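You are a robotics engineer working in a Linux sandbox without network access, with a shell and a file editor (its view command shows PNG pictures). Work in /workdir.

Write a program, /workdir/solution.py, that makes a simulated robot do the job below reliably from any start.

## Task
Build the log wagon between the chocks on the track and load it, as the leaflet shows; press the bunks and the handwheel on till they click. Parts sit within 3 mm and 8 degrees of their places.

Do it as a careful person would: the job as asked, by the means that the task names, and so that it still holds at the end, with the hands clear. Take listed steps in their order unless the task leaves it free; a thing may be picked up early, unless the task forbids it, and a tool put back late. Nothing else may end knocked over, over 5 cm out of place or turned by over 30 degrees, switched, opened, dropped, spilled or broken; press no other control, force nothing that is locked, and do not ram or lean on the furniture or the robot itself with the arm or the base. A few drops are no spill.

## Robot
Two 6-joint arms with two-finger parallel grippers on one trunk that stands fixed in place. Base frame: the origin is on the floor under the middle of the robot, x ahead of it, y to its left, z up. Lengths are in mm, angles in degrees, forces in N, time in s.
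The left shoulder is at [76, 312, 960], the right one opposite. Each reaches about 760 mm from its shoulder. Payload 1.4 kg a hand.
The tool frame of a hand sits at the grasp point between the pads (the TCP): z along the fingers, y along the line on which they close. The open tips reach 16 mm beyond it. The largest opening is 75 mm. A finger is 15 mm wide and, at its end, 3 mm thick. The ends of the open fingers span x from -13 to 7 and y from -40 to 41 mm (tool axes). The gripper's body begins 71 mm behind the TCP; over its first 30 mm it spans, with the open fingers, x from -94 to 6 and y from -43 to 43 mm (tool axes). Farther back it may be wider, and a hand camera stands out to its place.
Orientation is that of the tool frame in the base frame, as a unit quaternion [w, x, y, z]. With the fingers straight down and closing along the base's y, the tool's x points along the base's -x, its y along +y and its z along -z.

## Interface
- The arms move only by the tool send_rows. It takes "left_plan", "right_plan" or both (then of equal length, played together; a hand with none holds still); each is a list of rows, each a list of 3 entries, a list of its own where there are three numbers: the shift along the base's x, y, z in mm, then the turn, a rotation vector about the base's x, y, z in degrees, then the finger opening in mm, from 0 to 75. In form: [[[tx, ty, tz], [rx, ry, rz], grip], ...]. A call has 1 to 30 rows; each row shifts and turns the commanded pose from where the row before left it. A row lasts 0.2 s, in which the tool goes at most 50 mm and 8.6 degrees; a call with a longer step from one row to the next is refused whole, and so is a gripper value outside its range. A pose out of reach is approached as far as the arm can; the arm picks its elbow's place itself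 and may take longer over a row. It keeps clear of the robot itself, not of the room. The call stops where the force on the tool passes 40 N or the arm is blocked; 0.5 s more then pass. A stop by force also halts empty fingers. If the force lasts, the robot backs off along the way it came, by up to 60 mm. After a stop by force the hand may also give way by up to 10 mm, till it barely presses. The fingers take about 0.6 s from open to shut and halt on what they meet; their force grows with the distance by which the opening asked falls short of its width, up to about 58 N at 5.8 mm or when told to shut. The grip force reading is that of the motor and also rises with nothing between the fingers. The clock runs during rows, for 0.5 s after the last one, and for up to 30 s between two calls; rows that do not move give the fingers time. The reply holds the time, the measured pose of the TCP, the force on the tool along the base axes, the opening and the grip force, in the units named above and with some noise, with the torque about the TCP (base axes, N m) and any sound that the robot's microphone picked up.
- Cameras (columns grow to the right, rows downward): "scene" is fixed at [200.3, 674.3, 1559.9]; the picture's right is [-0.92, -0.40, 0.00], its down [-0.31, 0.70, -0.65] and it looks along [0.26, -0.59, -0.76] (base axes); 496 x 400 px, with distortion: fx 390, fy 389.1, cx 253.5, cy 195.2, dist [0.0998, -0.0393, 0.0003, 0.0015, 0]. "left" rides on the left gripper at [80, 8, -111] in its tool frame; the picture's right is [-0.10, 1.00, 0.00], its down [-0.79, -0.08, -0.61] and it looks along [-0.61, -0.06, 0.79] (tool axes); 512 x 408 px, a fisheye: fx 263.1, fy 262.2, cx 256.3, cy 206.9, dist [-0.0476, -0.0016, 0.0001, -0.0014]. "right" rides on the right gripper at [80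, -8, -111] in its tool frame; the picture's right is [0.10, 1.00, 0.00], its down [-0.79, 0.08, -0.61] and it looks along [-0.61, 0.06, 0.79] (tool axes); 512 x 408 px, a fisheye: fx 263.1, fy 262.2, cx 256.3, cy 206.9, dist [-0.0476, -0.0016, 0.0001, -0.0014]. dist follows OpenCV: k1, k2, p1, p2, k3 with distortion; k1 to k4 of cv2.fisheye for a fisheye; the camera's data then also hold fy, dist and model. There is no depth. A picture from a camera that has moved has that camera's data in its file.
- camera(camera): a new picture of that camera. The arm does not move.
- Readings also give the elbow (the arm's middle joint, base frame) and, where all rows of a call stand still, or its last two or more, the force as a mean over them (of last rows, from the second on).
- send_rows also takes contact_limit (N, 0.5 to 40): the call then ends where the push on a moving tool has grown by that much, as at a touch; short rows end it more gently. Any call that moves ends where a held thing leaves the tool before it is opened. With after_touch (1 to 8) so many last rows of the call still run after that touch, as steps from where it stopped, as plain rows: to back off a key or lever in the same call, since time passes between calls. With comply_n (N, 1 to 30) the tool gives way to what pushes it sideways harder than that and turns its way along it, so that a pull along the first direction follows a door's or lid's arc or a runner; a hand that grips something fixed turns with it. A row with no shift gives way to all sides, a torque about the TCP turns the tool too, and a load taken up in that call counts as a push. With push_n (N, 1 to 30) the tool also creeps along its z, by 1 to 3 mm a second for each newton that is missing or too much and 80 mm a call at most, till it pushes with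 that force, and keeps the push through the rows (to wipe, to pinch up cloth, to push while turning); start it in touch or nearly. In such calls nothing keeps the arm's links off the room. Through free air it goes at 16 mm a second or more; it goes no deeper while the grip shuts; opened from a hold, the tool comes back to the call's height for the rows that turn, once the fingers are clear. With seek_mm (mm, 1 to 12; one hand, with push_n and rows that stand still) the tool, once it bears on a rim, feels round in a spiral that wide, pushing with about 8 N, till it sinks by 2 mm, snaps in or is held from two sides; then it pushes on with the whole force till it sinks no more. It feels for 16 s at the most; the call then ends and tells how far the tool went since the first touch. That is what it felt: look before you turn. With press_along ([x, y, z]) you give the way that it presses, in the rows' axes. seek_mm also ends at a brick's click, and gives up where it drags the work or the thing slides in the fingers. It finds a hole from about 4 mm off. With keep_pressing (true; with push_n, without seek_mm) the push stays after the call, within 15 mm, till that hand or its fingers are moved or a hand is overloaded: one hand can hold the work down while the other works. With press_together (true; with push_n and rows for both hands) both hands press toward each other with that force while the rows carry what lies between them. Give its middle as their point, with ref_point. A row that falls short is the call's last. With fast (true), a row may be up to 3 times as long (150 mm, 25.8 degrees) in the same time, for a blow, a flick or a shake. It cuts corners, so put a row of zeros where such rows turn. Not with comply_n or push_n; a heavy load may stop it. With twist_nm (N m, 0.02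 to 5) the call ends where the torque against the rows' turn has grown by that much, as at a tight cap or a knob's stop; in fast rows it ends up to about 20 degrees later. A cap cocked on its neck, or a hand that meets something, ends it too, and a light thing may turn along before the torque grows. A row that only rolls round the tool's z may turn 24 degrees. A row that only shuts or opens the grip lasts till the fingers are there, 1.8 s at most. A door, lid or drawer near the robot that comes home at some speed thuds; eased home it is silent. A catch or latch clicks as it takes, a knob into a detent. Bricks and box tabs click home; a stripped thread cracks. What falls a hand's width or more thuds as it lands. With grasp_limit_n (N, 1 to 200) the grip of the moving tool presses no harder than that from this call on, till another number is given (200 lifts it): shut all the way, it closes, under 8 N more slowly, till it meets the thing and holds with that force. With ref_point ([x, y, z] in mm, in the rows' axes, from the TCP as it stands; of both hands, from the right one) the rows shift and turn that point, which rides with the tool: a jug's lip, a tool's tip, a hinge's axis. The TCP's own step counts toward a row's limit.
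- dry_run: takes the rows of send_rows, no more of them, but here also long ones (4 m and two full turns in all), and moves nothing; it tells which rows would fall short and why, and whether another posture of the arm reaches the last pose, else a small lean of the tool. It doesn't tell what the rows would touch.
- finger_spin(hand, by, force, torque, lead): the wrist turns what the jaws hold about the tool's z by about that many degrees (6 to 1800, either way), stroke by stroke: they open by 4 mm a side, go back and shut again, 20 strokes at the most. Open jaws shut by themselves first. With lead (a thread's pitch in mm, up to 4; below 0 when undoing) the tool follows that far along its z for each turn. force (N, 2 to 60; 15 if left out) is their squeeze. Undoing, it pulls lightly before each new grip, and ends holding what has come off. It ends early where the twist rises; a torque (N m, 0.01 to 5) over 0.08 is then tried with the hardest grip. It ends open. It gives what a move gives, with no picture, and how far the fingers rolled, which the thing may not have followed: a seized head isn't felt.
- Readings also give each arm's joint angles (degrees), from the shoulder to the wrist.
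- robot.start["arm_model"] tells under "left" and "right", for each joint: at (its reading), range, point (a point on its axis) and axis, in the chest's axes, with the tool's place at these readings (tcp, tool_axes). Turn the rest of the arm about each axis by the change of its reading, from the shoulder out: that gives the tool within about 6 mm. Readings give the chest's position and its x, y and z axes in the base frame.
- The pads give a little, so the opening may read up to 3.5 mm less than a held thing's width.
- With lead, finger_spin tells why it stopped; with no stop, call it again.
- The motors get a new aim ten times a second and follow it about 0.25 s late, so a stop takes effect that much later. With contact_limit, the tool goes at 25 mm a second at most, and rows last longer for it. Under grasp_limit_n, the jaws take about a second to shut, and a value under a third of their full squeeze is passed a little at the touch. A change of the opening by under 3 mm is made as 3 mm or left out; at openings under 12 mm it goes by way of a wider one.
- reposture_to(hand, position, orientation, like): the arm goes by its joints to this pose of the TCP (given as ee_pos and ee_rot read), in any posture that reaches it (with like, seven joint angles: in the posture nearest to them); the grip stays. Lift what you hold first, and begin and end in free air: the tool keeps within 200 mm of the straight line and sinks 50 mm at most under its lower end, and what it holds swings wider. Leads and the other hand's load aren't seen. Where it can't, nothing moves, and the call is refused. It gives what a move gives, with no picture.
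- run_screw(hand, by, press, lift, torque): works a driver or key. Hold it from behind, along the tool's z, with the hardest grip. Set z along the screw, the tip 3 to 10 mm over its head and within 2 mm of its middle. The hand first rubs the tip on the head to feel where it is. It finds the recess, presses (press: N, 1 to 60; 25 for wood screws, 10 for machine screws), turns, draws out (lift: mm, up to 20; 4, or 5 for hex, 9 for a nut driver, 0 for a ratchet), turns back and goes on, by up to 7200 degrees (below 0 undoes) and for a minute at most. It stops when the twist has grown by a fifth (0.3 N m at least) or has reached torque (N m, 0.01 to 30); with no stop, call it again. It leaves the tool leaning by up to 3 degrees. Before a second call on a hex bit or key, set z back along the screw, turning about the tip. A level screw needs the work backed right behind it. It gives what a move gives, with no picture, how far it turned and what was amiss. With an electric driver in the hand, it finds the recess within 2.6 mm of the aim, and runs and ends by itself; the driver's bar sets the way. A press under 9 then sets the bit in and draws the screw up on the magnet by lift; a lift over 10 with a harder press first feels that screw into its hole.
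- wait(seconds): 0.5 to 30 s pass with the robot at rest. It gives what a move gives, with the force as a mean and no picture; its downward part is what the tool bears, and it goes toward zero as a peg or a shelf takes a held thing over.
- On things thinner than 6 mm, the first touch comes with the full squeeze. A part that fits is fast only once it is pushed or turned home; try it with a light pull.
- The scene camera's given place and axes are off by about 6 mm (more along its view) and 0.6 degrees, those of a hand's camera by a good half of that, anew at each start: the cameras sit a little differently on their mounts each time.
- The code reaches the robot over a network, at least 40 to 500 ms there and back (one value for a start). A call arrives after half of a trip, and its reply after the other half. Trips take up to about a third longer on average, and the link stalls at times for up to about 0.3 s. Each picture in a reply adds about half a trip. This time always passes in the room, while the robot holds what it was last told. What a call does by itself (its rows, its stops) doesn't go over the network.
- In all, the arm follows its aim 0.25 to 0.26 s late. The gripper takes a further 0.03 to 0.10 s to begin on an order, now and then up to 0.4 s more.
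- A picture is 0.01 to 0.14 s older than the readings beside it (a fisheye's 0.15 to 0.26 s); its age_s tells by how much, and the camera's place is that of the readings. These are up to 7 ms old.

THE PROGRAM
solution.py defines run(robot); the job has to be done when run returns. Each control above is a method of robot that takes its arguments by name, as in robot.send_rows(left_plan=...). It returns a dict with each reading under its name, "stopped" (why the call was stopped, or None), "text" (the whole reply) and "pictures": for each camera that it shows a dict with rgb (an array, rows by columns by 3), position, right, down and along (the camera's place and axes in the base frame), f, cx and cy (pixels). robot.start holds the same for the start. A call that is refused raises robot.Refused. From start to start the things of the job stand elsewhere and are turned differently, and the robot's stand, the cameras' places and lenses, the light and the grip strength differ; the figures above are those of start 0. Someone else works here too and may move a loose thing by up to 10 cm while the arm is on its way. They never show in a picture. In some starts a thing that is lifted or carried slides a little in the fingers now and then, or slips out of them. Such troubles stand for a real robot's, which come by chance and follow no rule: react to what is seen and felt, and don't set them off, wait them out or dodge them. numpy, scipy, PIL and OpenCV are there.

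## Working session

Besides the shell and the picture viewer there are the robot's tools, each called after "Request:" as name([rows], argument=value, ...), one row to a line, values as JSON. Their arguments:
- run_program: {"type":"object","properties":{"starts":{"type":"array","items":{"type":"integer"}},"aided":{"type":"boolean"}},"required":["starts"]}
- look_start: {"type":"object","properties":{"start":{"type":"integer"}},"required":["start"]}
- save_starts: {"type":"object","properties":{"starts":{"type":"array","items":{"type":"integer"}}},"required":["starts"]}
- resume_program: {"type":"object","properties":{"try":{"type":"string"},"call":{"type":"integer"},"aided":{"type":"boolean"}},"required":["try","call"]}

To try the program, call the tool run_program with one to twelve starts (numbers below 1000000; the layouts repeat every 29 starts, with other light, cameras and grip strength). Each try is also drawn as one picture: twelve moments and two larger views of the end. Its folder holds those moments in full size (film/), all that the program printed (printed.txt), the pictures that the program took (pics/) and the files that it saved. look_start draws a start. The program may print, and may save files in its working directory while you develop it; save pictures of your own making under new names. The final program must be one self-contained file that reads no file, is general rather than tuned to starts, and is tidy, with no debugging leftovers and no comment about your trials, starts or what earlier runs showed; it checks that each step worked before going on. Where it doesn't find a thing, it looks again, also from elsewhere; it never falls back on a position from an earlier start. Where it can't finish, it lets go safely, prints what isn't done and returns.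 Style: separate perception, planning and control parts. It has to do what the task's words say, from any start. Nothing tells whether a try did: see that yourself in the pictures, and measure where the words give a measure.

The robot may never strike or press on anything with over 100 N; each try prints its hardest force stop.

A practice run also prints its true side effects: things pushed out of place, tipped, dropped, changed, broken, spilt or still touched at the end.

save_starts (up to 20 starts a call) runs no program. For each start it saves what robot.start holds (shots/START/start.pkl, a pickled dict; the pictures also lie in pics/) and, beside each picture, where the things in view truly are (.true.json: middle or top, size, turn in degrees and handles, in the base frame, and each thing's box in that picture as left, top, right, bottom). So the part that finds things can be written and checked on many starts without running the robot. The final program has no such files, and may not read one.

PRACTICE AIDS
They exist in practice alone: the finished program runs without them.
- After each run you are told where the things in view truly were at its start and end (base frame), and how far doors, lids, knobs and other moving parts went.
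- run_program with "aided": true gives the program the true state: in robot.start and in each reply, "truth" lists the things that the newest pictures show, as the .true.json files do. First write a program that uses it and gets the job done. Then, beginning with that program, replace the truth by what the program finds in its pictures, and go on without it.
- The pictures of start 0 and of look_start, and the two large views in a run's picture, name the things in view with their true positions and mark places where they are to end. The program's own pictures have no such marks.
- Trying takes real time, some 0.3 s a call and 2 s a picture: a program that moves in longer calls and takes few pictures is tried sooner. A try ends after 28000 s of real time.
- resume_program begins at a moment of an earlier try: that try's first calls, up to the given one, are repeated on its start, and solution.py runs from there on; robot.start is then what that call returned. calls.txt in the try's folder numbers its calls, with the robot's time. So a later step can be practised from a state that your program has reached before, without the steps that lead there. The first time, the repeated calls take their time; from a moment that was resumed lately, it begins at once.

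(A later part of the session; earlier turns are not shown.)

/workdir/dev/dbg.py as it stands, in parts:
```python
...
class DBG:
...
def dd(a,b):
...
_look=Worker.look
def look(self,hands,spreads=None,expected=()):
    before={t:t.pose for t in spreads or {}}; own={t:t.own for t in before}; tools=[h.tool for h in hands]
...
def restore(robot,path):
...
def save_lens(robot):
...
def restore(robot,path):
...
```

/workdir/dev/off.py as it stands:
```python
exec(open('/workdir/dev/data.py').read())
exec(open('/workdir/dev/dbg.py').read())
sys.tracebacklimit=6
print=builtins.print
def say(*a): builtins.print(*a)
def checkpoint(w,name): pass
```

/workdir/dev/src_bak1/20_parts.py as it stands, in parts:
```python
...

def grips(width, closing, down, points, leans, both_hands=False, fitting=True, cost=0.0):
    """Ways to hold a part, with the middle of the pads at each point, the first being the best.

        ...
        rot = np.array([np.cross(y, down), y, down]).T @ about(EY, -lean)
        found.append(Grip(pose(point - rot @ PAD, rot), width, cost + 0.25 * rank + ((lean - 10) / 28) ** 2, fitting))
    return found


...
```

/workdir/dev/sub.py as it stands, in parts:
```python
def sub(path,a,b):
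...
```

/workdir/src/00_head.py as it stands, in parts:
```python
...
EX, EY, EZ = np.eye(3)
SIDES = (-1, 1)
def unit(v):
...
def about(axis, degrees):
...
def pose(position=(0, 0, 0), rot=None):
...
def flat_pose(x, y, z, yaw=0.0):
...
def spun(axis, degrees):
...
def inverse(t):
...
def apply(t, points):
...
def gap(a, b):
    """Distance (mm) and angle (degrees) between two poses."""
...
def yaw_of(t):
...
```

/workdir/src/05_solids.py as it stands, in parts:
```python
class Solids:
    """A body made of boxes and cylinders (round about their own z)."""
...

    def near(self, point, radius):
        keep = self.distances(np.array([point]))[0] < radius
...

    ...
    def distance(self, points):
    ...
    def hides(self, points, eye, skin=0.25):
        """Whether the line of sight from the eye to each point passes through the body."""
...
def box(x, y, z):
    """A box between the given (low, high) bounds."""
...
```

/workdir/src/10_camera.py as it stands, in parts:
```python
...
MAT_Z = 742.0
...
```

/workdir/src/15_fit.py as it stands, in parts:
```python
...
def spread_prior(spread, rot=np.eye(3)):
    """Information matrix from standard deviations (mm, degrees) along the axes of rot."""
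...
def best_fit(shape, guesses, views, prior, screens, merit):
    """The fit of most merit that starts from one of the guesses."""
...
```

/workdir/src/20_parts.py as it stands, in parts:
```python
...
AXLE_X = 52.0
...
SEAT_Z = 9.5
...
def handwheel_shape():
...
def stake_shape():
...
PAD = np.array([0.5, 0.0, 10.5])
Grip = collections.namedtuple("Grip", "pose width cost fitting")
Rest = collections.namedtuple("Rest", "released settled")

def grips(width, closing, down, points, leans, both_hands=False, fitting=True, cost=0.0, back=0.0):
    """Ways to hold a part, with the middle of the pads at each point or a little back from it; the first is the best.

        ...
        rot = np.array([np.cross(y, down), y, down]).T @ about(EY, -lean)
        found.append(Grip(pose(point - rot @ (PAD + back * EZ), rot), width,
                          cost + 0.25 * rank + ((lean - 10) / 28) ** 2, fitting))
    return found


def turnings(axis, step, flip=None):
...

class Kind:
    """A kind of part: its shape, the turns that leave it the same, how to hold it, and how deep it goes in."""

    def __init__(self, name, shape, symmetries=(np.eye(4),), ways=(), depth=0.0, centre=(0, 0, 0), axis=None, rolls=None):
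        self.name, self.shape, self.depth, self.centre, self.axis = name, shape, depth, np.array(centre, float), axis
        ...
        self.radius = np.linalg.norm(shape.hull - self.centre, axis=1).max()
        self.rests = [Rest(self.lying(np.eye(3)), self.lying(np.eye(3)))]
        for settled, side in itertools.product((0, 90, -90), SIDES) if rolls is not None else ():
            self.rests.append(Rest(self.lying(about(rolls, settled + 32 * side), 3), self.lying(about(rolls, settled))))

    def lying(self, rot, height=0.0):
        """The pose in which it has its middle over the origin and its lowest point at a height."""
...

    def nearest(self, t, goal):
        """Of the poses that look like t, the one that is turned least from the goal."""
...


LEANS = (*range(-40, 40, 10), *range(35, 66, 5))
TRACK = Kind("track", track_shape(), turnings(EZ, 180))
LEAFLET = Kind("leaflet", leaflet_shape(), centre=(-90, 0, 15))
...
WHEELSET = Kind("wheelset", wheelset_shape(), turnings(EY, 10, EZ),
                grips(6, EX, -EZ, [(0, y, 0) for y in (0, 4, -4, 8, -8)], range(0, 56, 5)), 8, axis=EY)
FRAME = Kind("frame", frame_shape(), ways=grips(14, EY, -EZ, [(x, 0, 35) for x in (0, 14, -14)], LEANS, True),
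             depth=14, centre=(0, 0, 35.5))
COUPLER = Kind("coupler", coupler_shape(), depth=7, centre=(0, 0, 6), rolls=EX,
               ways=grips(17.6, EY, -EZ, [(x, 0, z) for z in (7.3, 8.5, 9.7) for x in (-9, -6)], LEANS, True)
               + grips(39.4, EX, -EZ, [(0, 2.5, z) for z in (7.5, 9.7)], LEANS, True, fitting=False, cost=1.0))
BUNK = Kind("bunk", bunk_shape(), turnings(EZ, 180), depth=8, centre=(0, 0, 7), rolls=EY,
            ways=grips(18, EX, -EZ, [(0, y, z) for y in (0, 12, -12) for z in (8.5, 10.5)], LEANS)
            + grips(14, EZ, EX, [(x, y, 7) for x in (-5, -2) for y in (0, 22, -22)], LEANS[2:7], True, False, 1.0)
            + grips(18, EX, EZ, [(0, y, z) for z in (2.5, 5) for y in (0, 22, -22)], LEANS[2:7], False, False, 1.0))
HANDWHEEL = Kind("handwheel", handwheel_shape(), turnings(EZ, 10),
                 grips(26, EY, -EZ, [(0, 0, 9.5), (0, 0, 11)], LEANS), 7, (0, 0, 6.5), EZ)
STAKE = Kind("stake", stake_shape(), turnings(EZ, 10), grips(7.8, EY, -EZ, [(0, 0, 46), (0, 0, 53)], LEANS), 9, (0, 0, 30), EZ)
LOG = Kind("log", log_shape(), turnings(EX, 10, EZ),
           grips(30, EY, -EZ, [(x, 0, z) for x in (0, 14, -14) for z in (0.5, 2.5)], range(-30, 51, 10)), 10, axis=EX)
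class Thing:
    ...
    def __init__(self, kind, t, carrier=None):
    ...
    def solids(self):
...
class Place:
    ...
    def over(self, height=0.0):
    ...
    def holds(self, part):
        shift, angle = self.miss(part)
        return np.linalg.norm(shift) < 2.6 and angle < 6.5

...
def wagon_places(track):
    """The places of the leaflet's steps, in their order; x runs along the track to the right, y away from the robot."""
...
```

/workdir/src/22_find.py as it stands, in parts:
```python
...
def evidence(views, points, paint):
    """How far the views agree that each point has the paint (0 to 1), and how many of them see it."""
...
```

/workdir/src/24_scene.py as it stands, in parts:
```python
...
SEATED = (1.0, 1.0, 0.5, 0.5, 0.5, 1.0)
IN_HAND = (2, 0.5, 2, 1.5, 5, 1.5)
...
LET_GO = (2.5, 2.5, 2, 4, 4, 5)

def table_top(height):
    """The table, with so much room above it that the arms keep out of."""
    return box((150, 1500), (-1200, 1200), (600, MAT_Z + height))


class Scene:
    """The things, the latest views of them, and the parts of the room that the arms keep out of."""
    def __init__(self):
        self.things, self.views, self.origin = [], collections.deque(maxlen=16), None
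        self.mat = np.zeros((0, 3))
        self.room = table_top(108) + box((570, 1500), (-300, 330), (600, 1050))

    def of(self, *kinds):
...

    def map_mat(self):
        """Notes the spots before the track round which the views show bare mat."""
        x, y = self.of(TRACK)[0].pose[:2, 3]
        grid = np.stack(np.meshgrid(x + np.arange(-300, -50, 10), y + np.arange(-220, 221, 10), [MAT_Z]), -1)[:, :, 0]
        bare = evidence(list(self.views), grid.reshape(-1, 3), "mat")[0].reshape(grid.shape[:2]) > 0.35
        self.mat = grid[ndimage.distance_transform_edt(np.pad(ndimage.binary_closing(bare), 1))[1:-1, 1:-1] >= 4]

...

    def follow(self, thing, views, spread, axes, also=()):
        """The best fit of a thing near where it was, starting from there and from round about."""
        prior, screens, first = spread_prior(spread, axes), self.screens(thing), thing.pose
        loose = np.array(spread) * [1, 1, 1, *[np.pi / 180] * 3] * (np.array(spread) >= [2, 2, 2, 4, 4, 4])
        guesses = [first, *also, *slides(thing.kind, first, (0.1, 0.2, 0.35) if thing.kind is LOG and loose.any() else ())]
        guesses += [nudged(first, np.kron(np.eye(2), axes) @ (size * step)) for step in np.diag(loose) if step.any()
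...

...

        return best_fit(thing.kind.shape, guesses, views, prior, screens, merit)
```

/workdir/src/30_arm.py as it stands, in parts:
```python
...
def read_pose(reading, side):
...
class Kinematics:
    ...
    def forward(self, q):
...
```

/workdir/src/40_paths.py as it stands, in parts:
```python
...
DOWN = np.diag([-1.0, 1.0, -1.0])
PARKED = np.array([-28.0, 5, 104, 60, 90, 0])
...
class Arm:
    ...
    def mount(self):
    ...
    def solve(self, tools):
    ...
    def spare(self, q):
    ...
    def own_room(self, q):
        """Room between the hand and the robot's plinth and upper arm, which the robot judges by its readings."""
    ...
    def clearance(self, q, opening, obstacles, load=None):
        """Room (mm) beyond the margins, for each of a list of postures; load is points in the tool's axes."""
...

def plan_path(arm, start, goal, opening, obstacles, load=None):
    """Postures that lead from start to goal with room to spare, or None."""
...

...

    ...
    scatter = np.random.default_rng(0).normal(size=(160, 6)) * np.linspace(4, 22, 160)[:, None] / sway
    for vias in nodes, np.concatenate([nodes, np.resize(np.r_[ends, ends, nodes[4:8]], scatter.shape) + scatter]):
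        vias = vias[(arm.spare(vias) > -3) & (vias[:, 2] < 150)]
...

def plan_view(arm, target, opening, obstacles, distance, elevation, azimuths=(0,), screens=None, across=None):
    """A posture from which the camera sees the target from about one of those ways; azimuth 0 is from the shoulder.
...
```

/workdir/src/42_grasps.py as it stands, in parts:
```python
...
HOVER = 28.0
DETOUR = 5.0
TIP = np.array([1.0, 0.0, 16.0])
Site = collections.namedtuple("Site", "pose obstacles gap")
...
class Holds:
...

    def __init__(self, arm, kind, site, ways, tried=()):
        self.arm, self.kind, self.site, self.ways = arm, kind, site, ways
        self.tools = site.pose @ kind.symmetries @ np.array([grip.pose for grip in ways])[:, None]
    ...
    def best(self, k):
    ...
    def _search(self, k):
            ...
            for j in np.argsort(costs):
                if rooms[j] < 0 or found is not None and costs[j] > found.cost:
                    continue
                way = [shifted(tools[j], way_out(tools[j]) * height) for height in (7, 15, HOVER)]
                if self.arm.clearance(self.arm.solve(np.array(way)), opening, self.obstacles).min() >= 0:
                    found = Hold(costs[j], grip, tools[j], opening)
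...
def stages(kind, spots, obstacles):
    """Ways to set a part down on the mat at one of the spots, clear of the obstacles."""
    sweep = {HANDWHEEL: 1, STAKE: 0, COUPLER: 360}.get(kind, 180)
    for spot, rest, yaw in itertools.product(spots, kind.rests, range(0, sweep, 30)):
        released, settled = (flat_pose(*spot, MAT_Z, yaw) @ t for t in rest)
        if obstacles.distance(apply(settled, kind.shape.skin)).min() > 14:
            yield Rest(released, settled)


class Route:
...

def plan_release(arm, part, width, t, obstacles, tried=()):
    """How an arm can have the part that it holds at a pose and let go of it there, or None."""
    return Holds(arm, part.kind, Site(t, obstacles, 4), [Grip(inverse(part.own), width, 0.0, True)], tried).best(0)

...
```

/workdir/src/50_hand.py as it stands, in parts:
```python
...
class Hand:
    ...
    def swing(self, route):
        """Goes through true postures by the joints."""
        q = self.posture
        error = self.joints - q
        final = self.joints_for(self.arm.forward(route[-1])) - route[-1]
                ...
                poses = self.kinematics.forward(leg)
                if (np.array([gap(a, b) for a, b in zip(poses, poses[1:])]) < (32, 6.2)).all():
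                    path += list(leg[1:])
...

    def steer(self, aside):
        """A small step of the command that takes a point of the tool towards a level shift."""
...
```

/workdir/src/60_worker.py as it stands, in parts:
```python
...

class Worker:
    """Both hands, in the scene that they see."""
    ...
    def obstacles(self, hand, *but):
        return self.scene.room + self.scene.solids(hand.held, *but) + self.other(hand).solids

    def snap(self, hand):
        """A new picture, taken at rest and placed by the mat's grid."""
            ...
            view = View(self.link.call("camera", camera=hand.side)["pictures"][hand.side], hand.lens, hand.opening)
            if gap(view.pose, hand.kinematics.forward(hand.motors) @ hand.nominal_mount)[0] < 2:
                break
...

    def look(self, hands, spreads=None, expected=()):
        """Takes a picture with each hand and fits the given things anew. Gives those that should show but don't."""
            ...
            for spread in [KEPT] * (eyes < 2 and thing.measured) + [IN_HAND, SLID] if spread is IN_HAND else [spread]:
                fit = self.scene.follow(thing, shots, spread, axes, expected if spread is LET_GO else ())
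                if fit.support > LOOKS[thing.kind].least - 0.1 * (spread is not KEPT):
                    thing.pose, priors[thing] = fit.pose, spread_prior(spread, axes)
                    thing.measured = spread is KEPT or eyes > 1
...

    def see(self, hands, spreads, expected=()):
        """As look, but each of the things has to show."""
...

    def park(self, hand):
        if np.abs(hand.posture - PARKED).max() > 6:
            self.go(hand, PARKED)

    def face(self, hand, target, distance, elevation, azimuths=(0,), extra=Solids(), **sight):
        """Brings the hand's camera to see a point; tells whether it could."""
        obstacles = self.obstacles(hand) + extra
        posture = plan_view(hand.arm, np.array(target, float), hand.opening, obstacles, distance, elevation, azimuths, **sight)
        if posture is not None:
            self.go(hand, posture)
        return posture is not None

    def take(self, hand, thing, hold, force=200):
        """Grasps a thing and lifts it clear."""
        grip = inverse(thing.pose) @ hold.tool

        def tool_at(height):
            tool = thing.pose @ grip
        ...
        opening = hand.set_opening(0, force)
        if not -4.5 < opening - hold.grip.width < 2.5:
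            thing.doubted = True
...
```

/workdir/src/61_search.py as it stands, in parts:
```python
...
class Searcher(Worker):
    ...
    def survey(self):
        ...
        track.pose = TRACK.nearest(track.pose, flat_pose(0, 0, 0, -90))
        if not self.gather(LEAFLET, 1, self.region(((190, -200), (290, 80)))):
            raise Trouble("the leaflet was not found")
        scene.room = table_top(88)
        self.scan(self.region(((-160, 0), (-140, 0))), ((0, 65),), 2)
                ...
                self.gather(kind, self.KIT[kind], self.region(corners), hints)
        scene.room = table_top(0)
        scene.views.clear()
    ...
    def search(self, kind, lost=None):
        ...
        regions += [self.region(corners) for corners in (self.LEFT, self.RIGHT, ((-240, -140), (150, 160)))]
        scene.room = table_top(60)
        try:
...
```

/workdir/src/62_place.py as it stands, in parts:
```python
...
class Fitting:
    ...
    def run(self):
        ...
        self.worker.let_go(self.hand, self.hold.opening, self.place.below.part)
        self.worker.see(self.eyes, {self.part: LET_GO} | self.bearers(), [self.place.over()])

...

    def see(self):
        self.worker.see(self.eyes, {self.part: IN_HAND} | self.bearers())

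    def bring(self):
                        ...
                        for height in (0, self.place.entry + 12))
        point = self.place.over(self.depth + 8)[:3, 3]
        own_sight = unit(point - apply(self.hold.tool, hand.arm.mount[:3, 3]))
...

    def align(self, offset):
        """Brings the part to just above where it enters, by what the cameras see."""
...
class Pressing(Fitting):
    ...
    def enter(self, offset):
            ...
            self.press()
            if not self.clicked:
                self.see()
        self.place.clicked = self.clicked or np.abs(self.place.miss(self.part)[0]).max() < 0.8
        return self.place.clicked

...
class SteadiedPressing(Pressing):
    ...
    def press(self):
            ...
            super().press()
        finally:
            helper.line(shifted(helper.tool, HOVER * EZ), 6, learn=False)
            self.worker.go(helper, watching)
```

```bash
cd /workdir; cat > /tmp/t9.py <<'P'
exec(open('/workdir/dev/off.py').read())
run='runs/034_start9'
L=open(run+'/calls.txt').read().split('\n'); c=''.join(l.split()[3][0] for l in L if l)
import re
bad=[m.end() for m in re.finditer('cwcwcw',c)]
print([(n,pickle.load(open(run+'/w/%03d.pkl'%n,'rb'))['side'][0]) for n in bad])
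fs=sorted(glob.glob(run+'/pics/*.json'),key=lambda f:int(os.path.basename(f).split('_')[0]))
for cp in ('0113','0197','0277','0431','0501','0610','0741'):
    w=restore(None,run+f'/cp_{cp}.pkl')
    for h in w.hands:
        t=read_pose(w.link.reading,h.side)@h.nominal_mount
        ds=[json.load(open(f)) for f in fs if h.side in f]; d=min(ds,key=lambda d:np.linalg.norm(d['position']-t[:3,3]))
        R=np.array([d['right'],d['down'],d['along']]).T
        print(cp,h.side,dd(pose(d['position'],R),t),h.motors,gap(h.kinematics.forward(h.motors),read_pose(w.link.reading,h.side))[0].round(2))
P
python /tmp/t9.py 2>&1 | tail -26 | cut -c1-400
```

```text
[(272, 'l'), (349, 'l'), (369, 'l'), (377, 'l'), (385, 'l'), (397, 'l'), (441, 'l'), (449, 'l'), (463, 'l'), (471, 'l'), (496, 'l'), (522, 'l'), (529, 'l'), (542, 'l'), (580, 'l'), (600, 'l'), (720, 'l'), (727, 'l'), (741, 'l'), (788, 'l'), (809, 'l'), (849, 'l'), (857, 'l'), (877, 'l'), (901, 'l'), (1048, 'l'), (1070, 'l')]
0113 left [ 0.43 -0.09 -0.65 -0.03 -0.08  0.06] [ 45.12  -9.37 119.34  36.57 114.    27.05] 0.01
0113 right [-0.65 -0.15 -0.31 -0.19  0.01 -0.1 ] [41.77 65.92 38.72 51.36 93.19 38.99] 0.0
0197 left [-0.09 -0.34 -0.63 -0.   -0.09  0.11] [ 38.96  46.97  76.02  31.51 107.33  30.26] 0.0
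0197 right [ 0.35 -0.41 -0.64 -0.19  0.07  0.02] [ 58.51  -9.61 131.24  16.12 119.31  29.08] 0.02
0277 left [ 1.09 -1.23 -0.3   0.05  0.11  0.14] [ 25.37  45.44  72.24  47.42  61.76 -66.68] 0.01
0277 right [ 0.57 -0.61  0.35  0.06  0.   -0.18] [ 31.32  17.17 102.04  22.29  70.   -25.57] 0.02
0431 left [-0.51 -1.68 -0.05  0.15  0.08  0.14] [12.8  41.71 79.1  59.59 89.85 96.48] 0.0
0431 right [ 0.3  -0.57 -0.58  0.12 -0.02 -0.31] [ 36.41  23.27 112.81 -12.21  60.14 -21.35] 0.02
0501 left [ 1.28 -0.9  -0.27  0.05  0.14  0.12] [ 15.66  39.47  81.77  52.52  71.61 -79.58] 0.0
0501 right [ 1.   -0.69 -0.12  0.15 -0.1  -0.12] [ 36.48  51.42  42.81  55.94  57.52 -48.04] 0.03
0610 left [ 1.21 -1.26 -0.51 -0.05  0.17  0.1 ] [ 27.85  12.15 129.67 -16.93  59.9  -25.06] 0.01
0610 right [ 0.09  0.88 -0.54 -0.03  0.08  0.05] [ 23.92  47.05  69.04  62.26  87.09 111.12] 0.0
0741 left [ 1.2  -1.59 -1.13  0.11  0.26  0.09] [ 41.76  42.11  89.51  45.9   73.79 -89.83] 0.0
0741 right [ 12.41  15.61 -55.06  -2.89  -1.77  56.64] [-28.01   5.86 108.26  52.36  86.3   -2.55] 0.0
```

```bash
cd /workdir; python - <<'P'
exec(open('dev/sub.py').read())
# --- solids
sub('05_solids.py','''    def near(self, point, radius):''','''    def grown(self, margin):
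        return Solids(self.poses, self.halves + margin, self.round)

    def near(self, point, radius):''')
# --- parts
f='20_parts.py'
sub(f,'cost=0.0, back=0.0):','cost=0.0):')
sub(f,'with the middle of the pads at each point or a little back from it; the first is the best.','with the middle of the pads at each point; the first is the best.')
sub(f,'''        found.append(Grip(pose(point - rot @ (PAD + back * EZ), rot), width,
                          cost + 0.25 * rank + ((lean - 10) / 28) ** 2, fitting))''','''        found.append(Grip(pose(point - rot @ PAD, rot), width, cost + 0.25 * rank + ((lean - 10) / 28) ** 2, fitting))''')
sub(f,'centre=(0, 0, 0), axis=None, rolls=None):','centre=(0, 0, 0), axis=None, rests=UPRIGHT):')
sub(f,'''        self.rests = [Rest(self.lying(np.eye(3)), self.lying(np.eye(3)))]
        for settled, side in itertools.product((0, 90, -90), SIDES) if rolls is not None else ():
            self.rests.append(Rest(self.lying(about(rolls, settled + 32 * side), 3), self.lying(about(rolls, settled))))
''','''        self.rests = [Rest(self.lying(about(line, released), 3 * (released != settled)), self.lying(about(line, settled)))
                      for line, released, settled in rests]
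''')
sub(f,'''class Kind:
    """A kind of part: its shape, the turns that leave it the same, how to hold it, and how deep it goes in."""
''','''UPRIGHT = [(EX, 0, 0)]


def topplings(axis):
    """A block stands upright, or is let go at a tilt about an axis and falls onto the nearest side."""
    return UPRIGHT + [(axis, settled + 32 * side, settled) for settled in (0, 90, -90) for side in SIDES]


class Kind:
    """A kind of part: its shape, the turns that leave it the same, how to hold it and lay it, and how deep it goes in."""
''')
sub(f,'centre=(0, 0, 6), rolls=EX,','centre=(0, 0, 6), rests=topplings(EX),')
sub(f,'''               + grips(39.4, EX, -EZ, [(0, 2.5, z) for z in (7.5, 9.7)], LEANS, True, fitting=False, cost=1.0))''','''               + grips(39.4, EX, -EZ, [(0, 2.5, z) for z in (7.5, 9.7)], LEANS, True, False, 1.0)
               + grips(39.4, EX, EY, [(0, 0, 5)], LEANS[:8], True, False, 1.0)
               + grips(39.4, EX, -EY, [(0, 3, 5)], LEANS[:8], True, False, 1.0)
               + grips(39.4, EX, EZ, [(0, 2.5, 3)], LEANS[:8], True, False, 1.0))''')
sub(f,'centre=(0, 0, 7), rolls=EY,','centre=(0, 0, 7), rests=topplings(EY),')
sub(f,'''HANDWHEEL = Kind("handwheel", handwheel_shape(), turnings(EZ, 10),
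                 grips(26, EY, -EZ, [(0, 0, 9.5), (0, 0, 11)], LEANS), 7, (0, 0, 6.5), EZ)
STAKE = Kind("stake", stake_shape(), turnings(EZ, 10), grips(7.8, EY, -EZ, [(0, 0, 46), (0, 0, 53)], LEANS), 9, (0, 0, 30), EZ)
''','''HANDWHEEL = Kind("handwheel", handwheel_shape(), turnings(EZ, 10), depth=7, centre=(0, 0, 6.5), axis=EZ,
                 rests=UPRIGHT + [(EX, tilt, 52) for tilt in (60, 72, 84)],
                 ways=grips(25.5, EY, -EZ, [(0, 0, 9.5), (0, 0, 11)], LEANS)
                 + grips(25.5, EY, EZ, [(0, 0, 6), (0, 0, 4.6)], LEANS[:3] + LEANS[-7:], False, False, 1.0))
STAKE = Kind("stake", stake_shape(), turnings(EZ, 10), depth=9, centre=(0, 0, 30), axis=EZ, rests=[(EX, 90, 90)],
             ways=grips(7.8, EY, -EZ, [(0, 0, 46), (0, 0, 53)], LEANS)
             + grips(7.8, EY, -EZ, [(-4.6, 0, 44)], range(55, 91, 5))
             + grips(7.8, EY, -EZ, [(4.6, 0, 44)], range(-55, -29, 5), cost=3.0)
             + grips(7.8, EY, EX, [(-4.4, 0, 34)], LEANS[2:9], True, False, 1.0))
''')
sub(f,'angle < 6.5','angle < 9')
# --- scene
f='24_scene.py'
sub(f,'''def table_top(height):
    """The table, with so much room above it that the arms keep out of."""
    return box((150, 1500), (-1200, 1200), (600, MAT_Z + height))


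''','')
s=open('src/'+f).read(); i=s.index('        self.mat = np.zeros((0, 3))'); j=s.index('    def of(')
s=s[:i]+'''        self.mat, self.headroom, self.wall = np.zeros((0, 3)), 108.0, -440.0

    @property
    def room(self):
        """The table with some headroom above it, the wall to its right, and all that may hold a leaflet not yet found."""
        room = box((150, 1500), (-1200, 1200), (600, MAT_Z + self.headroom)) + box((-500, 1500), (-1500, self.wall), (0, 1800))
        return room if self.of(LEAFLET) else room + box((570, 1500), (-300, 330), (600, 1050))

'''+s[j:]
open('src/'+f,'w').write(s)
sub(f,'''    def map_mat(self):
        """Notes the spots before the track round which the views show bare mat."""
        x, y = self.of(TRACK)[0].pose[:2, 3]
        grid = np.stack(np.meshgrid(x + np.arange(-300, -50, 10), y + np.arange(-220, 221, 10), [MAT_Z]), -1)[:, :, 0]
        bare = evidence(list(self.views), grid.reshape(-1, 3), "mat")[0].reshape(grid.shape[:2]) > 0.35
''','''    def bare_mat(self, xs, ys):
        """A grid of spots about the track's middle, and which of them the views show as bare mat."""
        x, y = self.of(TRACK)[0].pose[:2, 3]
        grid = np.stack(np.meshgrid(x + xs, y + ys, [MAT_Z]), -1)[:, :, 0]
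        return grid, evidence(list(self.views), grid.reshape(-1, 3), "mat")[0].reshape(grid.shape[:2]) > 0.3

    def map_wall(self):
        """The wall stands just beyond where the mat is last seen."""
        grid, bare = self.bare_mat(np.arange(-220, 200, 10), np.arange(-900, -300, 5))
        self.wall = grid[bare.mean(1) > 0.15, 0, 1].min(initial=self.wall + 12) - 12

    def map_mat(self):
        """Notes the spots before the track round which the views show bare mat."""
        grid, bare = self.bare_mat(np.arange(-300, -50, 10), np.arange(-220, 221, 10))
''')
sub(f,'''    def follow(self, thing, views, spread, axes, also=()):
        """The best fit of a thing near where it was, starting from there and from round about."""''','''    def follow(self, thing, views, spread, axes, expected=()):
        """The best fit of a thing near where it was. Where it may be expected, it is taken to be unless that fits worse."""''')
sub(f,'guesses = [first, *also, *slides','guesses = [first, *slides')
sub(f,'''        return best_fit(thing.kind.shape, guesses, views, prior, screens, merit)''','''        fit = best_fit(thing.kind.shape, guesses, views, prior, screens, merit)
        if len(expected) and (loose.any() or fit.support < 0.75):
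            other = best_fit(thing.kind.shape, expected, views, spread_prior(SEATED), screens, lambda fit: fit.support)
            if other.support > fit.support - 0.08 * loose.any():
                return other, spread_prior(SEATED)
        return fit, prior''')
# --- paths
f='40_paths.py'
sub(f,'def plan_path(arm, start, goal, opening, obstacles, load=None):','def plan_path(arm, start, goal, opening, obstacles, load=None, roundabout=True):')
sub(f,'''    for vias in nodes, np.concatenate([nodes, np.resize(np.r_[ends, ends, nodes[4:8]], scatter.shape) + scatter]):''','''    for vias in (nodes, np.r_[nodes, np.resize(np.r_[ends, ends, nodes[4:8]], scatter.shape) + scatter])[:1 + roundabout]:''')
s=open('src/'+f).read(); i=s.index('def plan_view(')
s=s[:i]+'''def parked(arm, room):
    """A posture in which the arm is folded up and swung as far aside as the room allows."""
    postures = PARKED + np.outer(np.arange(0, 41, 5), np.eye(6)[0])
    return postures[np.argmax(arm.clearance(postures, 75, room) > 12)]


def plan_views(arm, target, opening, obstacles, distance, elevation, azimuths=(0,), fault=None):
    """Postures from which the camera sees the target from about one of those ways, the best first.

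    Azimuth 0 is from the shoulder. fault tells what else speaks against a place of the camera."""
    bearing = np.degrees(np.arctan2(*(target - arm.base)[1::-1]))
    tools, costs = [], []
    asides = sorted({azimuth + aside for azimuth in azimuths for aside in (0, -20, 20, -40, 40)})
    slopes = [slope for slope in elevation - np.array([0, 10, 20, 32, -10, -20]) if 14 < slope < 86]
    for far, slope, aside in itertools.product((1.0, 1.2, 1.5, 1.9), slopes, asides):
        heading = about(EZ, bearing + aside)
        eye = target - far * distance * heading @ about(EY, slope) @ EX
        cost = 6 * (far - 1) + ((slope - elevation) / 16) ** 2 + (np.abs(aside - np.array(azimuths)).min() / 35) ** 2
        cost += fault(eye) if fault else 0
        for off in (12, 22, 32):
            rot = heading @ about(EY, slope - off - np.degrees(np.arcsin(arm.mount[2, 2]))) @ DOWN
            tools.append(pose(eye - rot @ arm.mount[:3, 3], rot))
            costs.append(cost + ((off - 22) / 16) ** 2)
    q = arm.solve(np.array(tools))
    order = np.argsort(costs + (np.maximum(q[:, 0] - 45, 0) / 12) ** 2)
    order = order[(arm.spare(q[order]) > 8) & (q[order, 2] < 140)]
    for batch in np.array_split(order, len(order) // 12 + 1) if len(order) else ():
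        yield from q[batch[(arm.clearance(q[batch], opening, obstacles) > 12) & (arm.own_room(q[batch]) > 8)]]
'''
open('src/'+f,'w').write(s)
# --- grasps
f='42_grasps.py'
sub(f,'DETOUR = 5.0','DETOUR = 2.0')
sub(f,'def __init__(self, arm, kind, site, ways, tried=()):\n        self.arm, self.kind, self.site, self.ways = arm, kind, site, ways','def __init__(self, arm, kind, site, ways, tried=(), need=0.0):\n        self.arm, self.kind, self.site, self.ways, self.need = arm, kind, site, ways, need')
sub(f,'if rooms[j] < 0 or','if rooms[j] < self.need or')
sub(f,'opening, self.obstacles).min() >= 0:','opening, self.obstacles).min() >= self.need:')
sub(f,'''def plan_release(arm, part, width, t, obstacles, tried=()):''','''def plan_release(arm, part, width, t, obstacles):''')
sub(f,'Site(t, obstacles, 4), [Grip(inverse(part.own), width, 0.0, True)], tried).best(0)','Site(t, obstacles, 7), [Grip(inverse(part.own), width, 0.0, True)], need=-2.2).best(0)')
sub(f,'''    sweep = {HANDWHEEL: 1, STAKE: 0, COUPLER: 360}.get(kind, 180)
    for spot, rest, yaw in itertools.product(spots, kind.rests, range(0, sweep, 30)):
        released, settled = (flat_pose(*spot, MAT_Z, yaw) @ t for t in rest)
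        if obstacles.distance(apply(settled, kind.shape.skin)).min() > 14:
            yield Rest(released, settled)
''','''    for spot, rest in itertools.product(spots, kind.rests):
        seen = []
        for yaw in range(0, 360, 30):
            released, settled = (flat_pose(*spot, MAT_Z, yaw) @ t for t in rest)
            if all(gap(kind.nearest(released, other), other)[1] > 5 for other in seen):
                seen.append(released)
                if obstacles.distance(apply(settled, kind.shape.skin)).min() > 14:
                    yield Rest(released, settled)
''')
# --- hand
f='50_hand.py'
sub(f,'''        """Goes through true postures by the joints."""
        q = self.posture
''','''        """Goes through true postures by the joints, gently when it carries something."""
        q, stride = self.posture, (14, 5) if self.held else (32, 6.2)
''')
sub(f,'< (32, 6.2)).all()','< stride).all()')
sub(f,'''    def steer(self, aside):''','''    def ease(self):
        """Takes the strain off after pressing."""
        self.send(self.still(10), push_n=1.5, press_along=[0, 0, -1])
        self.forget_aim()

    def steer(self, aside):''')
# --- worker
f='60_worker.py'
sub(f,'self.other(hand).solids\n\n    def snap','self.other(hand).solids.grown(ARMS_APART)\n\n    def snap')
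sub(f,'hand.nominal_mount)[0] < 2:','hand.nominal_mount)[0] < 4:')
sub(f,'def look(self, hands, spreads=None, expected=()):','def look(self, hands, spreads=None, expected=None):')
sub(f,'def see(self, hands, spreads, expected=()):','def see(self, hands, spreads, expected=None):')
sub(f,'fit = self.scene.follow(thing, shots, spread, axes, expected if spread is LET_GO else ())','fit, prior = self.scene.follow(thing, shots, spread, axes, (expected or {}).get(thing, ()))')
sub(f,'fit.pose, spread_prior(spread, axes)','fit.pose, prior')
s=open('src/'+f).read(); i=s.index('    def park('); j=s.index('    def take(')
s=s[:i]+'''    def park(self, hand):
        posture = parked(hand.arm, self.scene.room)
        if np.abs(hand.posture - posture).max() > 6:
            self.go(hand, posture)

    def face(self, hand, target, distance, elevation, azimuths=(0,), extra=Solids(), fault=None):
        """Brings the hand's camera to see a point; tells whether it could."""
        obstacles = self.obstacles(hand)
        postures = plan_views(hand.arm, np.array(target, float), hand.opening, obstacles + extra, distance, elevation, azimuths, fault)
        for posture in itertools.islice(postures, 8):
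            route = plan_path(hand.arm, hand.posture, posture, hand.opening, obstacles, hand.load, roundabout=False)
            if route:
                hand.swing(route)
                return True
        return False

'''+s[j:]
s=s.replace('class Worker:','ARMS_APART = 26.0\n\n\nclass Worker:').replace('if not -4.5 < opening - hold.grip.width < 2.5:','if not -4.0 < opening - hold.grip.width < 1.0:')
open('src/'+f,'w').write(s)
# --- search
f='61_search.py'
sub(f,'''        if not self.gather(LEAFLET''','''        scene.map_wall()
        if not self.gather(LEAFLET''')
sub(f,'scene.room = table_top(88)','scene.headroom = 88')
s=open('src/'+f).read().replace('scene.room = table_top(0)','scene.headroom = 0').replace('scene.room = table_top(60)','scene.headroom = 60'); open('src/'+f,'w').write(s)
# --- place
f='62_place.py'
sub(f,'self.worker.see(self.eyes, {self.part: LET_GO} | self.bearers(), [self.place.over()])','self.worker.see(self.eyes, {self.part: LET_GO} | self.bearers(), {self.part: [self.place.over()]} | self.rockings())')
sub(f,'''    def see(self):
        self.worker.see(self.eyes, {self.part: IN_HAND} | self.bearers())
''','''    def rockings(self):
        """How the frame may stand while a part bears on it beyond its wheels."""
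        below, x = self.place.below, self.place.own[0, 3]
        if abs(x) <= AXLE_X or below.kind is not FRAME:
            return {}
        axle = pose((np.sign(x) * AXLE_X, 0, SEAT_Z))
        return {below.part: [below.over() @ axle @ spun(EY, np.sign(x) * angle) @ inverse(axle) for angle in (0, 1.5, 3, 4.5, 6)]}

    def see(self):
        self.worker.see(self.eyes, {self.part: IN_HAND} | self.bearers(), self.rockings())
''')
s=open('src/'+f).read(); i=s.index('        point = self.place.over(self.depth + 8)'); j=s.index('    def align(')
s=s[:i]+'''        point = apply(self.place.over(self.depth / 2), part.kind.centre)
        own_sight = unit(point - apply(self.hold.tool, hand.arm.mount[:3, 3]))
        screens = hand.arm.solids(hand.arm.solve(self.hold.tool), hand.opening) + self.scene.solids(part)
        screens, marks = screens.near(point, 200), apply(self.place.over(self.depth / 2), part.kind.shape.skin[:24])

        def fault(eye):
            return 9 * screens.hides(marks, eye).mean() ** 2 + 5 * (unit(point - eye) @ own_sight) ** 2

        if self.worker.face(self.helper, point, 190, 35, range(-60, 61, 20), working.grown(ARMS_APART) + part.solids, fault):
            self.eyes.append(self.helper)
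        self.see()

'''+s[j:]
s=s.replace('''            if not self.clicked:
                self.hand.press(force)
''','''            if not self.clicked:
                self.hand.press(force)
        self.hand.ease()
''').replace('''        finally:
            helper.line(''','''        finally:
            helper.ease()
            helper.line(''')
open('src/'+f,'w').write(s)
sub('/workdir/dev/dbg.py','def look(self,hands,spreads=None,expected=()):','def look(self,hands,spreads=None,expected=None):')
P
cat > /tmp/main.py <<'P'
def run(robot):
    DBG.robot=robot; save_lens(robot); w=Job(robot)
    try: w.survey(); w.places=wagon_places(w.scene.of(TRACK)[0])
    except Exception: say(traceback.format_exc()); print('CRASH')
    for t in w.scene.things: say('THING',t.kind.name,t.centre,'yaw %.0f'%yaw_of(t.pose),t.pose[2,:3])
    checkpoint(w,'survey'); print('calls',DBG.n,len(w.scene.things),'cpu %.0f'%(time.process_time()-DBG.t0),'wall %.0f'%w.scene.wall)
P
dev/mk.sh dev/dbg.py /tmp/main.py; python -c "
exec(open('/workdir/dev/off.py').read())
for k in (COUPLER,BUNK,HANDWHEEL,STAKE,LOG,WHEELSET,FRAME): print(k.name,len(k.grips),len(list(stages(k,[(300,0)],Solids()))))" 2>&1 | tail -8; grep -n "on_plane" src/* | head -3
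```

```text
2718 solution.py
coupler 288 84
bunk 180 78
handwheel 50 37
stake 58 12
log 54 6
wheelset 60 6
frame 90 12
src/10_camera.py:85:    def on_plane(self, pixels, z):
```

```bash
cd /workdir && ls && wc -l src/* && cat dev/mk.sh && cat /tmp/main.py && cat dev/dbg.py | head -120; df -h /workdir | tail -1
```

```text
__pycache__
dev
pics
runs
shots
solution.py
src
start0
v
   101 src/00_head.py
   156 src/05_solids.py
   176 src/10_camera.py
    52 src/12_fingers.py
   155 src/15_fit.py
    57 src/16_register.py
   244 src/20_parts.py
   231 src/22_find.py
    87 src/24_scene.py
   149 src/30_arm.py
   191 src/40_paths.py
   182 src/42_grasps.py
   220 src/50_hand.py
   171 src/60_worker.py
   102 src/61_search.py
   133 src/62_place.py
   157 src/70_job.py
  2564 total
#!/bin/bash
cd /workdir; python - "$@" <<'P'
import glob,sys
parts=[open(f).read().strip('\n') for f in sorted(glob.glob('src/*.py'))+sys.argv[1:]]
open('solution.py','w').write('\n\n\n'.join(parts)+'\n')
P
python -m py_compile solution.py && wc -l solution.py
def run(robot):
    DBG.robot=robot; save_lens(robot); w=Job(robot)
    try: w.survey(); w.places=wagon_places(w.scene.of(TRACK)[0])
    except Exception: say(traceback.format_exc()); print('CRASH')
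    for t in w.scene.things: say('THING',t.kind.name,t.centre,'yaw %.0f'%yaw_of(t.pose),t.pose[2,:3])
    checkpoint(w,'survey'); print('calls',DBG.n,len(w.scene.things),'cpu %.0f'%(time.process_time()-DBG.t0),'wall %.0f'%w.scene.wall)
# ---- development harness ----
import pickle, time, os, re, traceback
np.set_printoptions(precision=2, suppress=True, linewidth=200)
cv2.setNumThreads(1)
class DBG:
    n=0; f=None; truth={}; t0=time.process_time(); shot=0; robot=None
def say(*a):
    if DBG.f is None: DBG.f=open('log.txt','w')
    print('[%d %.0fs]'%(DBG.n,time.process_time()-DBG.t0),*a,file=DBG.f,flush=True)
_call=Link.call
def call(self,name,**a):
    DBG.n+=1
    r=_call(self,name,**a)
    if r.get('truth'): DBG.last_truth=r['truth']
    for t in r.get('truth',[]): DBG.truth[(t['name'],tuple(t['centre']))]=t
    txt=r['text']; extra=[l for l in txt.split('\n') if not re.match(r'(time_s|left_|right_|chest|$)',l)]
    if name!='camera' and (r.get('stopped') or len(extra)>DBG.__dict__.get('quiet',1)): say('   >>',name,{k:v for k,v in a.items() if 'plan' not in k},r.get('stopped'),' / '.join(extra)[:400])
    return r
Link.call=call
def dd(a,b):
    d=difference(a,b); d[3:]=np.degrees(d[3:]); return d
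def overlay(v,things,scene,centre,name,half=80,sc=3):
    u=np.round(v.project(centre)).astype(int); u=np.clip(u,half-20,[511-half+20,407-half+20])
    im=cv2.warpAffine(v.rgb[:,:,::-1],np.array([[-sc,0,sc*(u[0]+half)],[0,-sc,sc*(u[1]+half)]],float),(2*half*sc,2*half*sc),flags=cv2.INTER_CUBIC)
    im=(255*(im/255.)**0.7).astype(np.uint8)
    for t,col in zip(things,[(0,0,255),(255,255,0),(0,255,255),(255,0,255)]*3):
        for q in (u+half-visible_lines(t.kind.shape,t.pose,v,scene.screens(t))[1])*sc: cv2.circle(im,tuple(np.round(q*16).astype(int)),14,col,-1,cv2.LINE_AA,4)
    cv2.putText(im,name,(5,18),0,0.55,(0,255,255),2); os.makedirs('o',exist_ok=True); cv2.imwrite('o/'+name+'.jpg',im,[1,88])
_look=Worker.look
def look(self,hands,spreads=None,expected=None):
    before={t:t.pose for t in spreads or {}}; own={t:t.own for t in before}; tools=[h.tool for h in hands]
    missing=_look(self,hands,spreads,expected); views=list(self.scene.views)[-len(hands):]
    for k,(h,v,t) in enumerate(zip(hands,views,tools)):
        name='%03d'%v.n
        say('  look',name,h.side,'share %.2f'%v.share,'innov',dd(h.tool,t),'doubt %.2f'%v.doubt(h.tool[:3,3]))
        if spreads: overlay(v,list(spreads),self.scene,list(spreads)[0].centre,name)
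        if DBG.__dict__.get('keep',True):
            os.makedirs('w',exist_ok=True)
            pickle.dump(dict(rgb=v.rgb,side=h.side,pose=v.pose,cov=v.covariance,share=v.share,mount=v.mount,opening=v.fingers.opening,screens=(v.screens.poses,v.screens.halves,v.screens.round),things=[(t.kind.name,t.pose,t is h.held) for t in self.scene.things]),open('w/'+name+'.pkl','wb'))
    for t in before:
        f=self.fits.get(t)
        say('     ',t.kind.name,'MISSING' if t in missing else 'HIDDEN' if f is None else ' '.join('%.2f/%d'%e for e in f.each),'own moved',dd(t.own,own[t]),'at',t.pose[:3,3])
    return missing
Worker.look=look
class _P(pickle.Pickler):
    def persistent_id(s,o):
        if isinstance(o,Kind): return ('kind',o.name)
        if isinstance(o,type) and globals().get(o.__name__) is o: return ('class',o.__name__)
        if o is DBG.robot: return ('robot','')
class _U(pickle.Unpickler):
    def persistent_load(s,p):
        if p[0]=='kind': return [k for k in globals().values() if isinstance(k,Kind) and k.name==p[1]][0]
        return globals()[p[1]] if p[0]=='class' else DBG.robot
def checkpoint(w,name):
    views=w.scene.views; w.scene.views=collections.deque(maxlen=views.maxlen); reading=w.link.reading; w.link.reading={k:v for k,v in reading.items() if k!='pictures'}
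    with open('cp_%s.pkl'%name,'wb') as f: _P(f).dump((w,DBG.n,DBG.truth))
    w.scene.views=views; w.link.reading=reading; say('== checkpoint',name,'call',DBG.n)
def restore(robot,path):
    DBG.robot=robot; w,DBG.n,DBG.truth=_U(open(path,'rb')).load(); return w
def save_lens(robot):
    if 'left' in robot.start.get('pictures',{}): pickle.dump(robot.start['pictures'],open('lens.pkl','wb'))

_restore=restore
def restore(robot,path):
    w=_restore(robot,path)
    for h in w.hands:
        if not hasattr(h,'wander'): h.wander=np.zeros(6); h.last_joints=h.motors
    return w
_plan=Job.plan
def plan(self,place):
    t0=time.process_time(); r=_plan(self,place)
    if r is None: say('PLAN',place.name,'NONE','%.1fs'%(time.process_time()-t0)); return r
    part,tr=r; say('PLAN',place.name,part.centre,tr.arm.side,'cost %.1f'%tr.cost,'take',tr.take.tool[:3,2],'%.0f'%tr.take.opening,'put',tr.put.tool[:3,2],'%.0f'%tr.put.opening,'stage',tr.stage and tr.stage.settled[:3,3],'%.1fs'%(time.process_time()-t0)); return r
Job.plan=plan
def traced(cls,name,show):
    f=getattr(cls,name)
    def g(self,*a,**k):
        r=f(self,*a,**k); say('  ',name,*show(self,r,*a)); return r
    setattr(cls,name,g)
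def _miss(f): m=f.place.miss(f.part); return m[0],'%.1f'%m[1]
traced(Fitting,'align',lambda s,r,*a:_miss(s)); traced(Fitting,'lower',lambda s,r,*a:(a[0],*_miss(s),s.hand.force))
traced(Fitting,'run',lambda s,r,*a:('RESULT',s.place.name,*_miss(s)))
traced(Hand,'press',lambda s,r,*a:(s.side,a,s.link.clicks,s.force)); traced(Worker,'take',lambda s,r,*a:('opening',a[0].opening))
Builder=Job
_refine=refine
def refine(kind,t,views,others):
    t0=time.process_time(); f=_refine(kind,t,views,others)
    if f.support>LOOKS[kind].least-0.15: say('     refine',kind.name,apply(f.pose,kind.centre),'s%.2f p%.2f'%(f.support,paint_score(kind,f.pose,views)),'up %.2f'%f.pose[2,2],len(views),'%.1fs'%(time.process_time()-t0))
    return f
_find=find
def find(kind,views,low,high,count,others,hints=()):
    r=_find(kind,views,low,high,count,others,hints); say('FIND',kind.name,count,len(views),'views ->',[apply(t,kind.centre) for t in r[0]],len(r[1]))
    if getattr(DBG,'keepfind',True) and DBG.f is not None:
        os.makedirs('f',exist_ok=True); pickle.dump(dict(kind=kind.name,views=[getattr(v,'n',None) for v in views],low=low,high=high,count=count,others=(others.poses,others.halves,others.round),hints=hints,found=r[0]),open('f/%03d_%s.pkl'%(DBG.n,kind.name.replace(' ','')),'wb'))
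    return r
_snap=Worker.snap
def snap(self,hand):
    v=_snap(self,hand); v.n=DBG.n; return v
Worker.snap=snap

import builtins
def print(*a,**k):
    if 'file' in k: return builtins.print(*a,**k)
    say('PRINT',*a)
    if str(a[0]).startswith(('Not done','The wagon','CRASH','calls')): builtins.print(*[str(x)[:60] for x in a])
_work_on=Job.work_on
def work_on(self,place):
    checkpoint(self,'%04d'%DBG.n); return _work_on(self,place)
Job.work_on=work_on
_glide=Hand.glide
def glide(self,point,goal,*a):
    n=DBG.n; r=_glide(self,point,goal,*a); say('     glide',self.side,'left %.1f'%r,'off',(apply(self.tool,point)-goal)[:2],'F',self.force,DBG.n-n,'calls'); return r
Hand.glide=glide
for _n in ('search','put_away','withdraw','review','set_down'): traced(Job,_n,lambda s,r,*a:(r if not isinstance(r,np.ndarray) else r[:3,3],))
_run=run
def run(robot):
    DBG.robot=robot; save_lens(robot)
    try: _run(robot)
    except Exception: say(traceback.format_exc()); print('CRASH',traceback.format_exc()[-400:])
    print('calls',DBG.n,'cpu %.0f'%(time.process_time()-DBG.t0))
/dev/vda        252G  5.3G   76G   7% /
```

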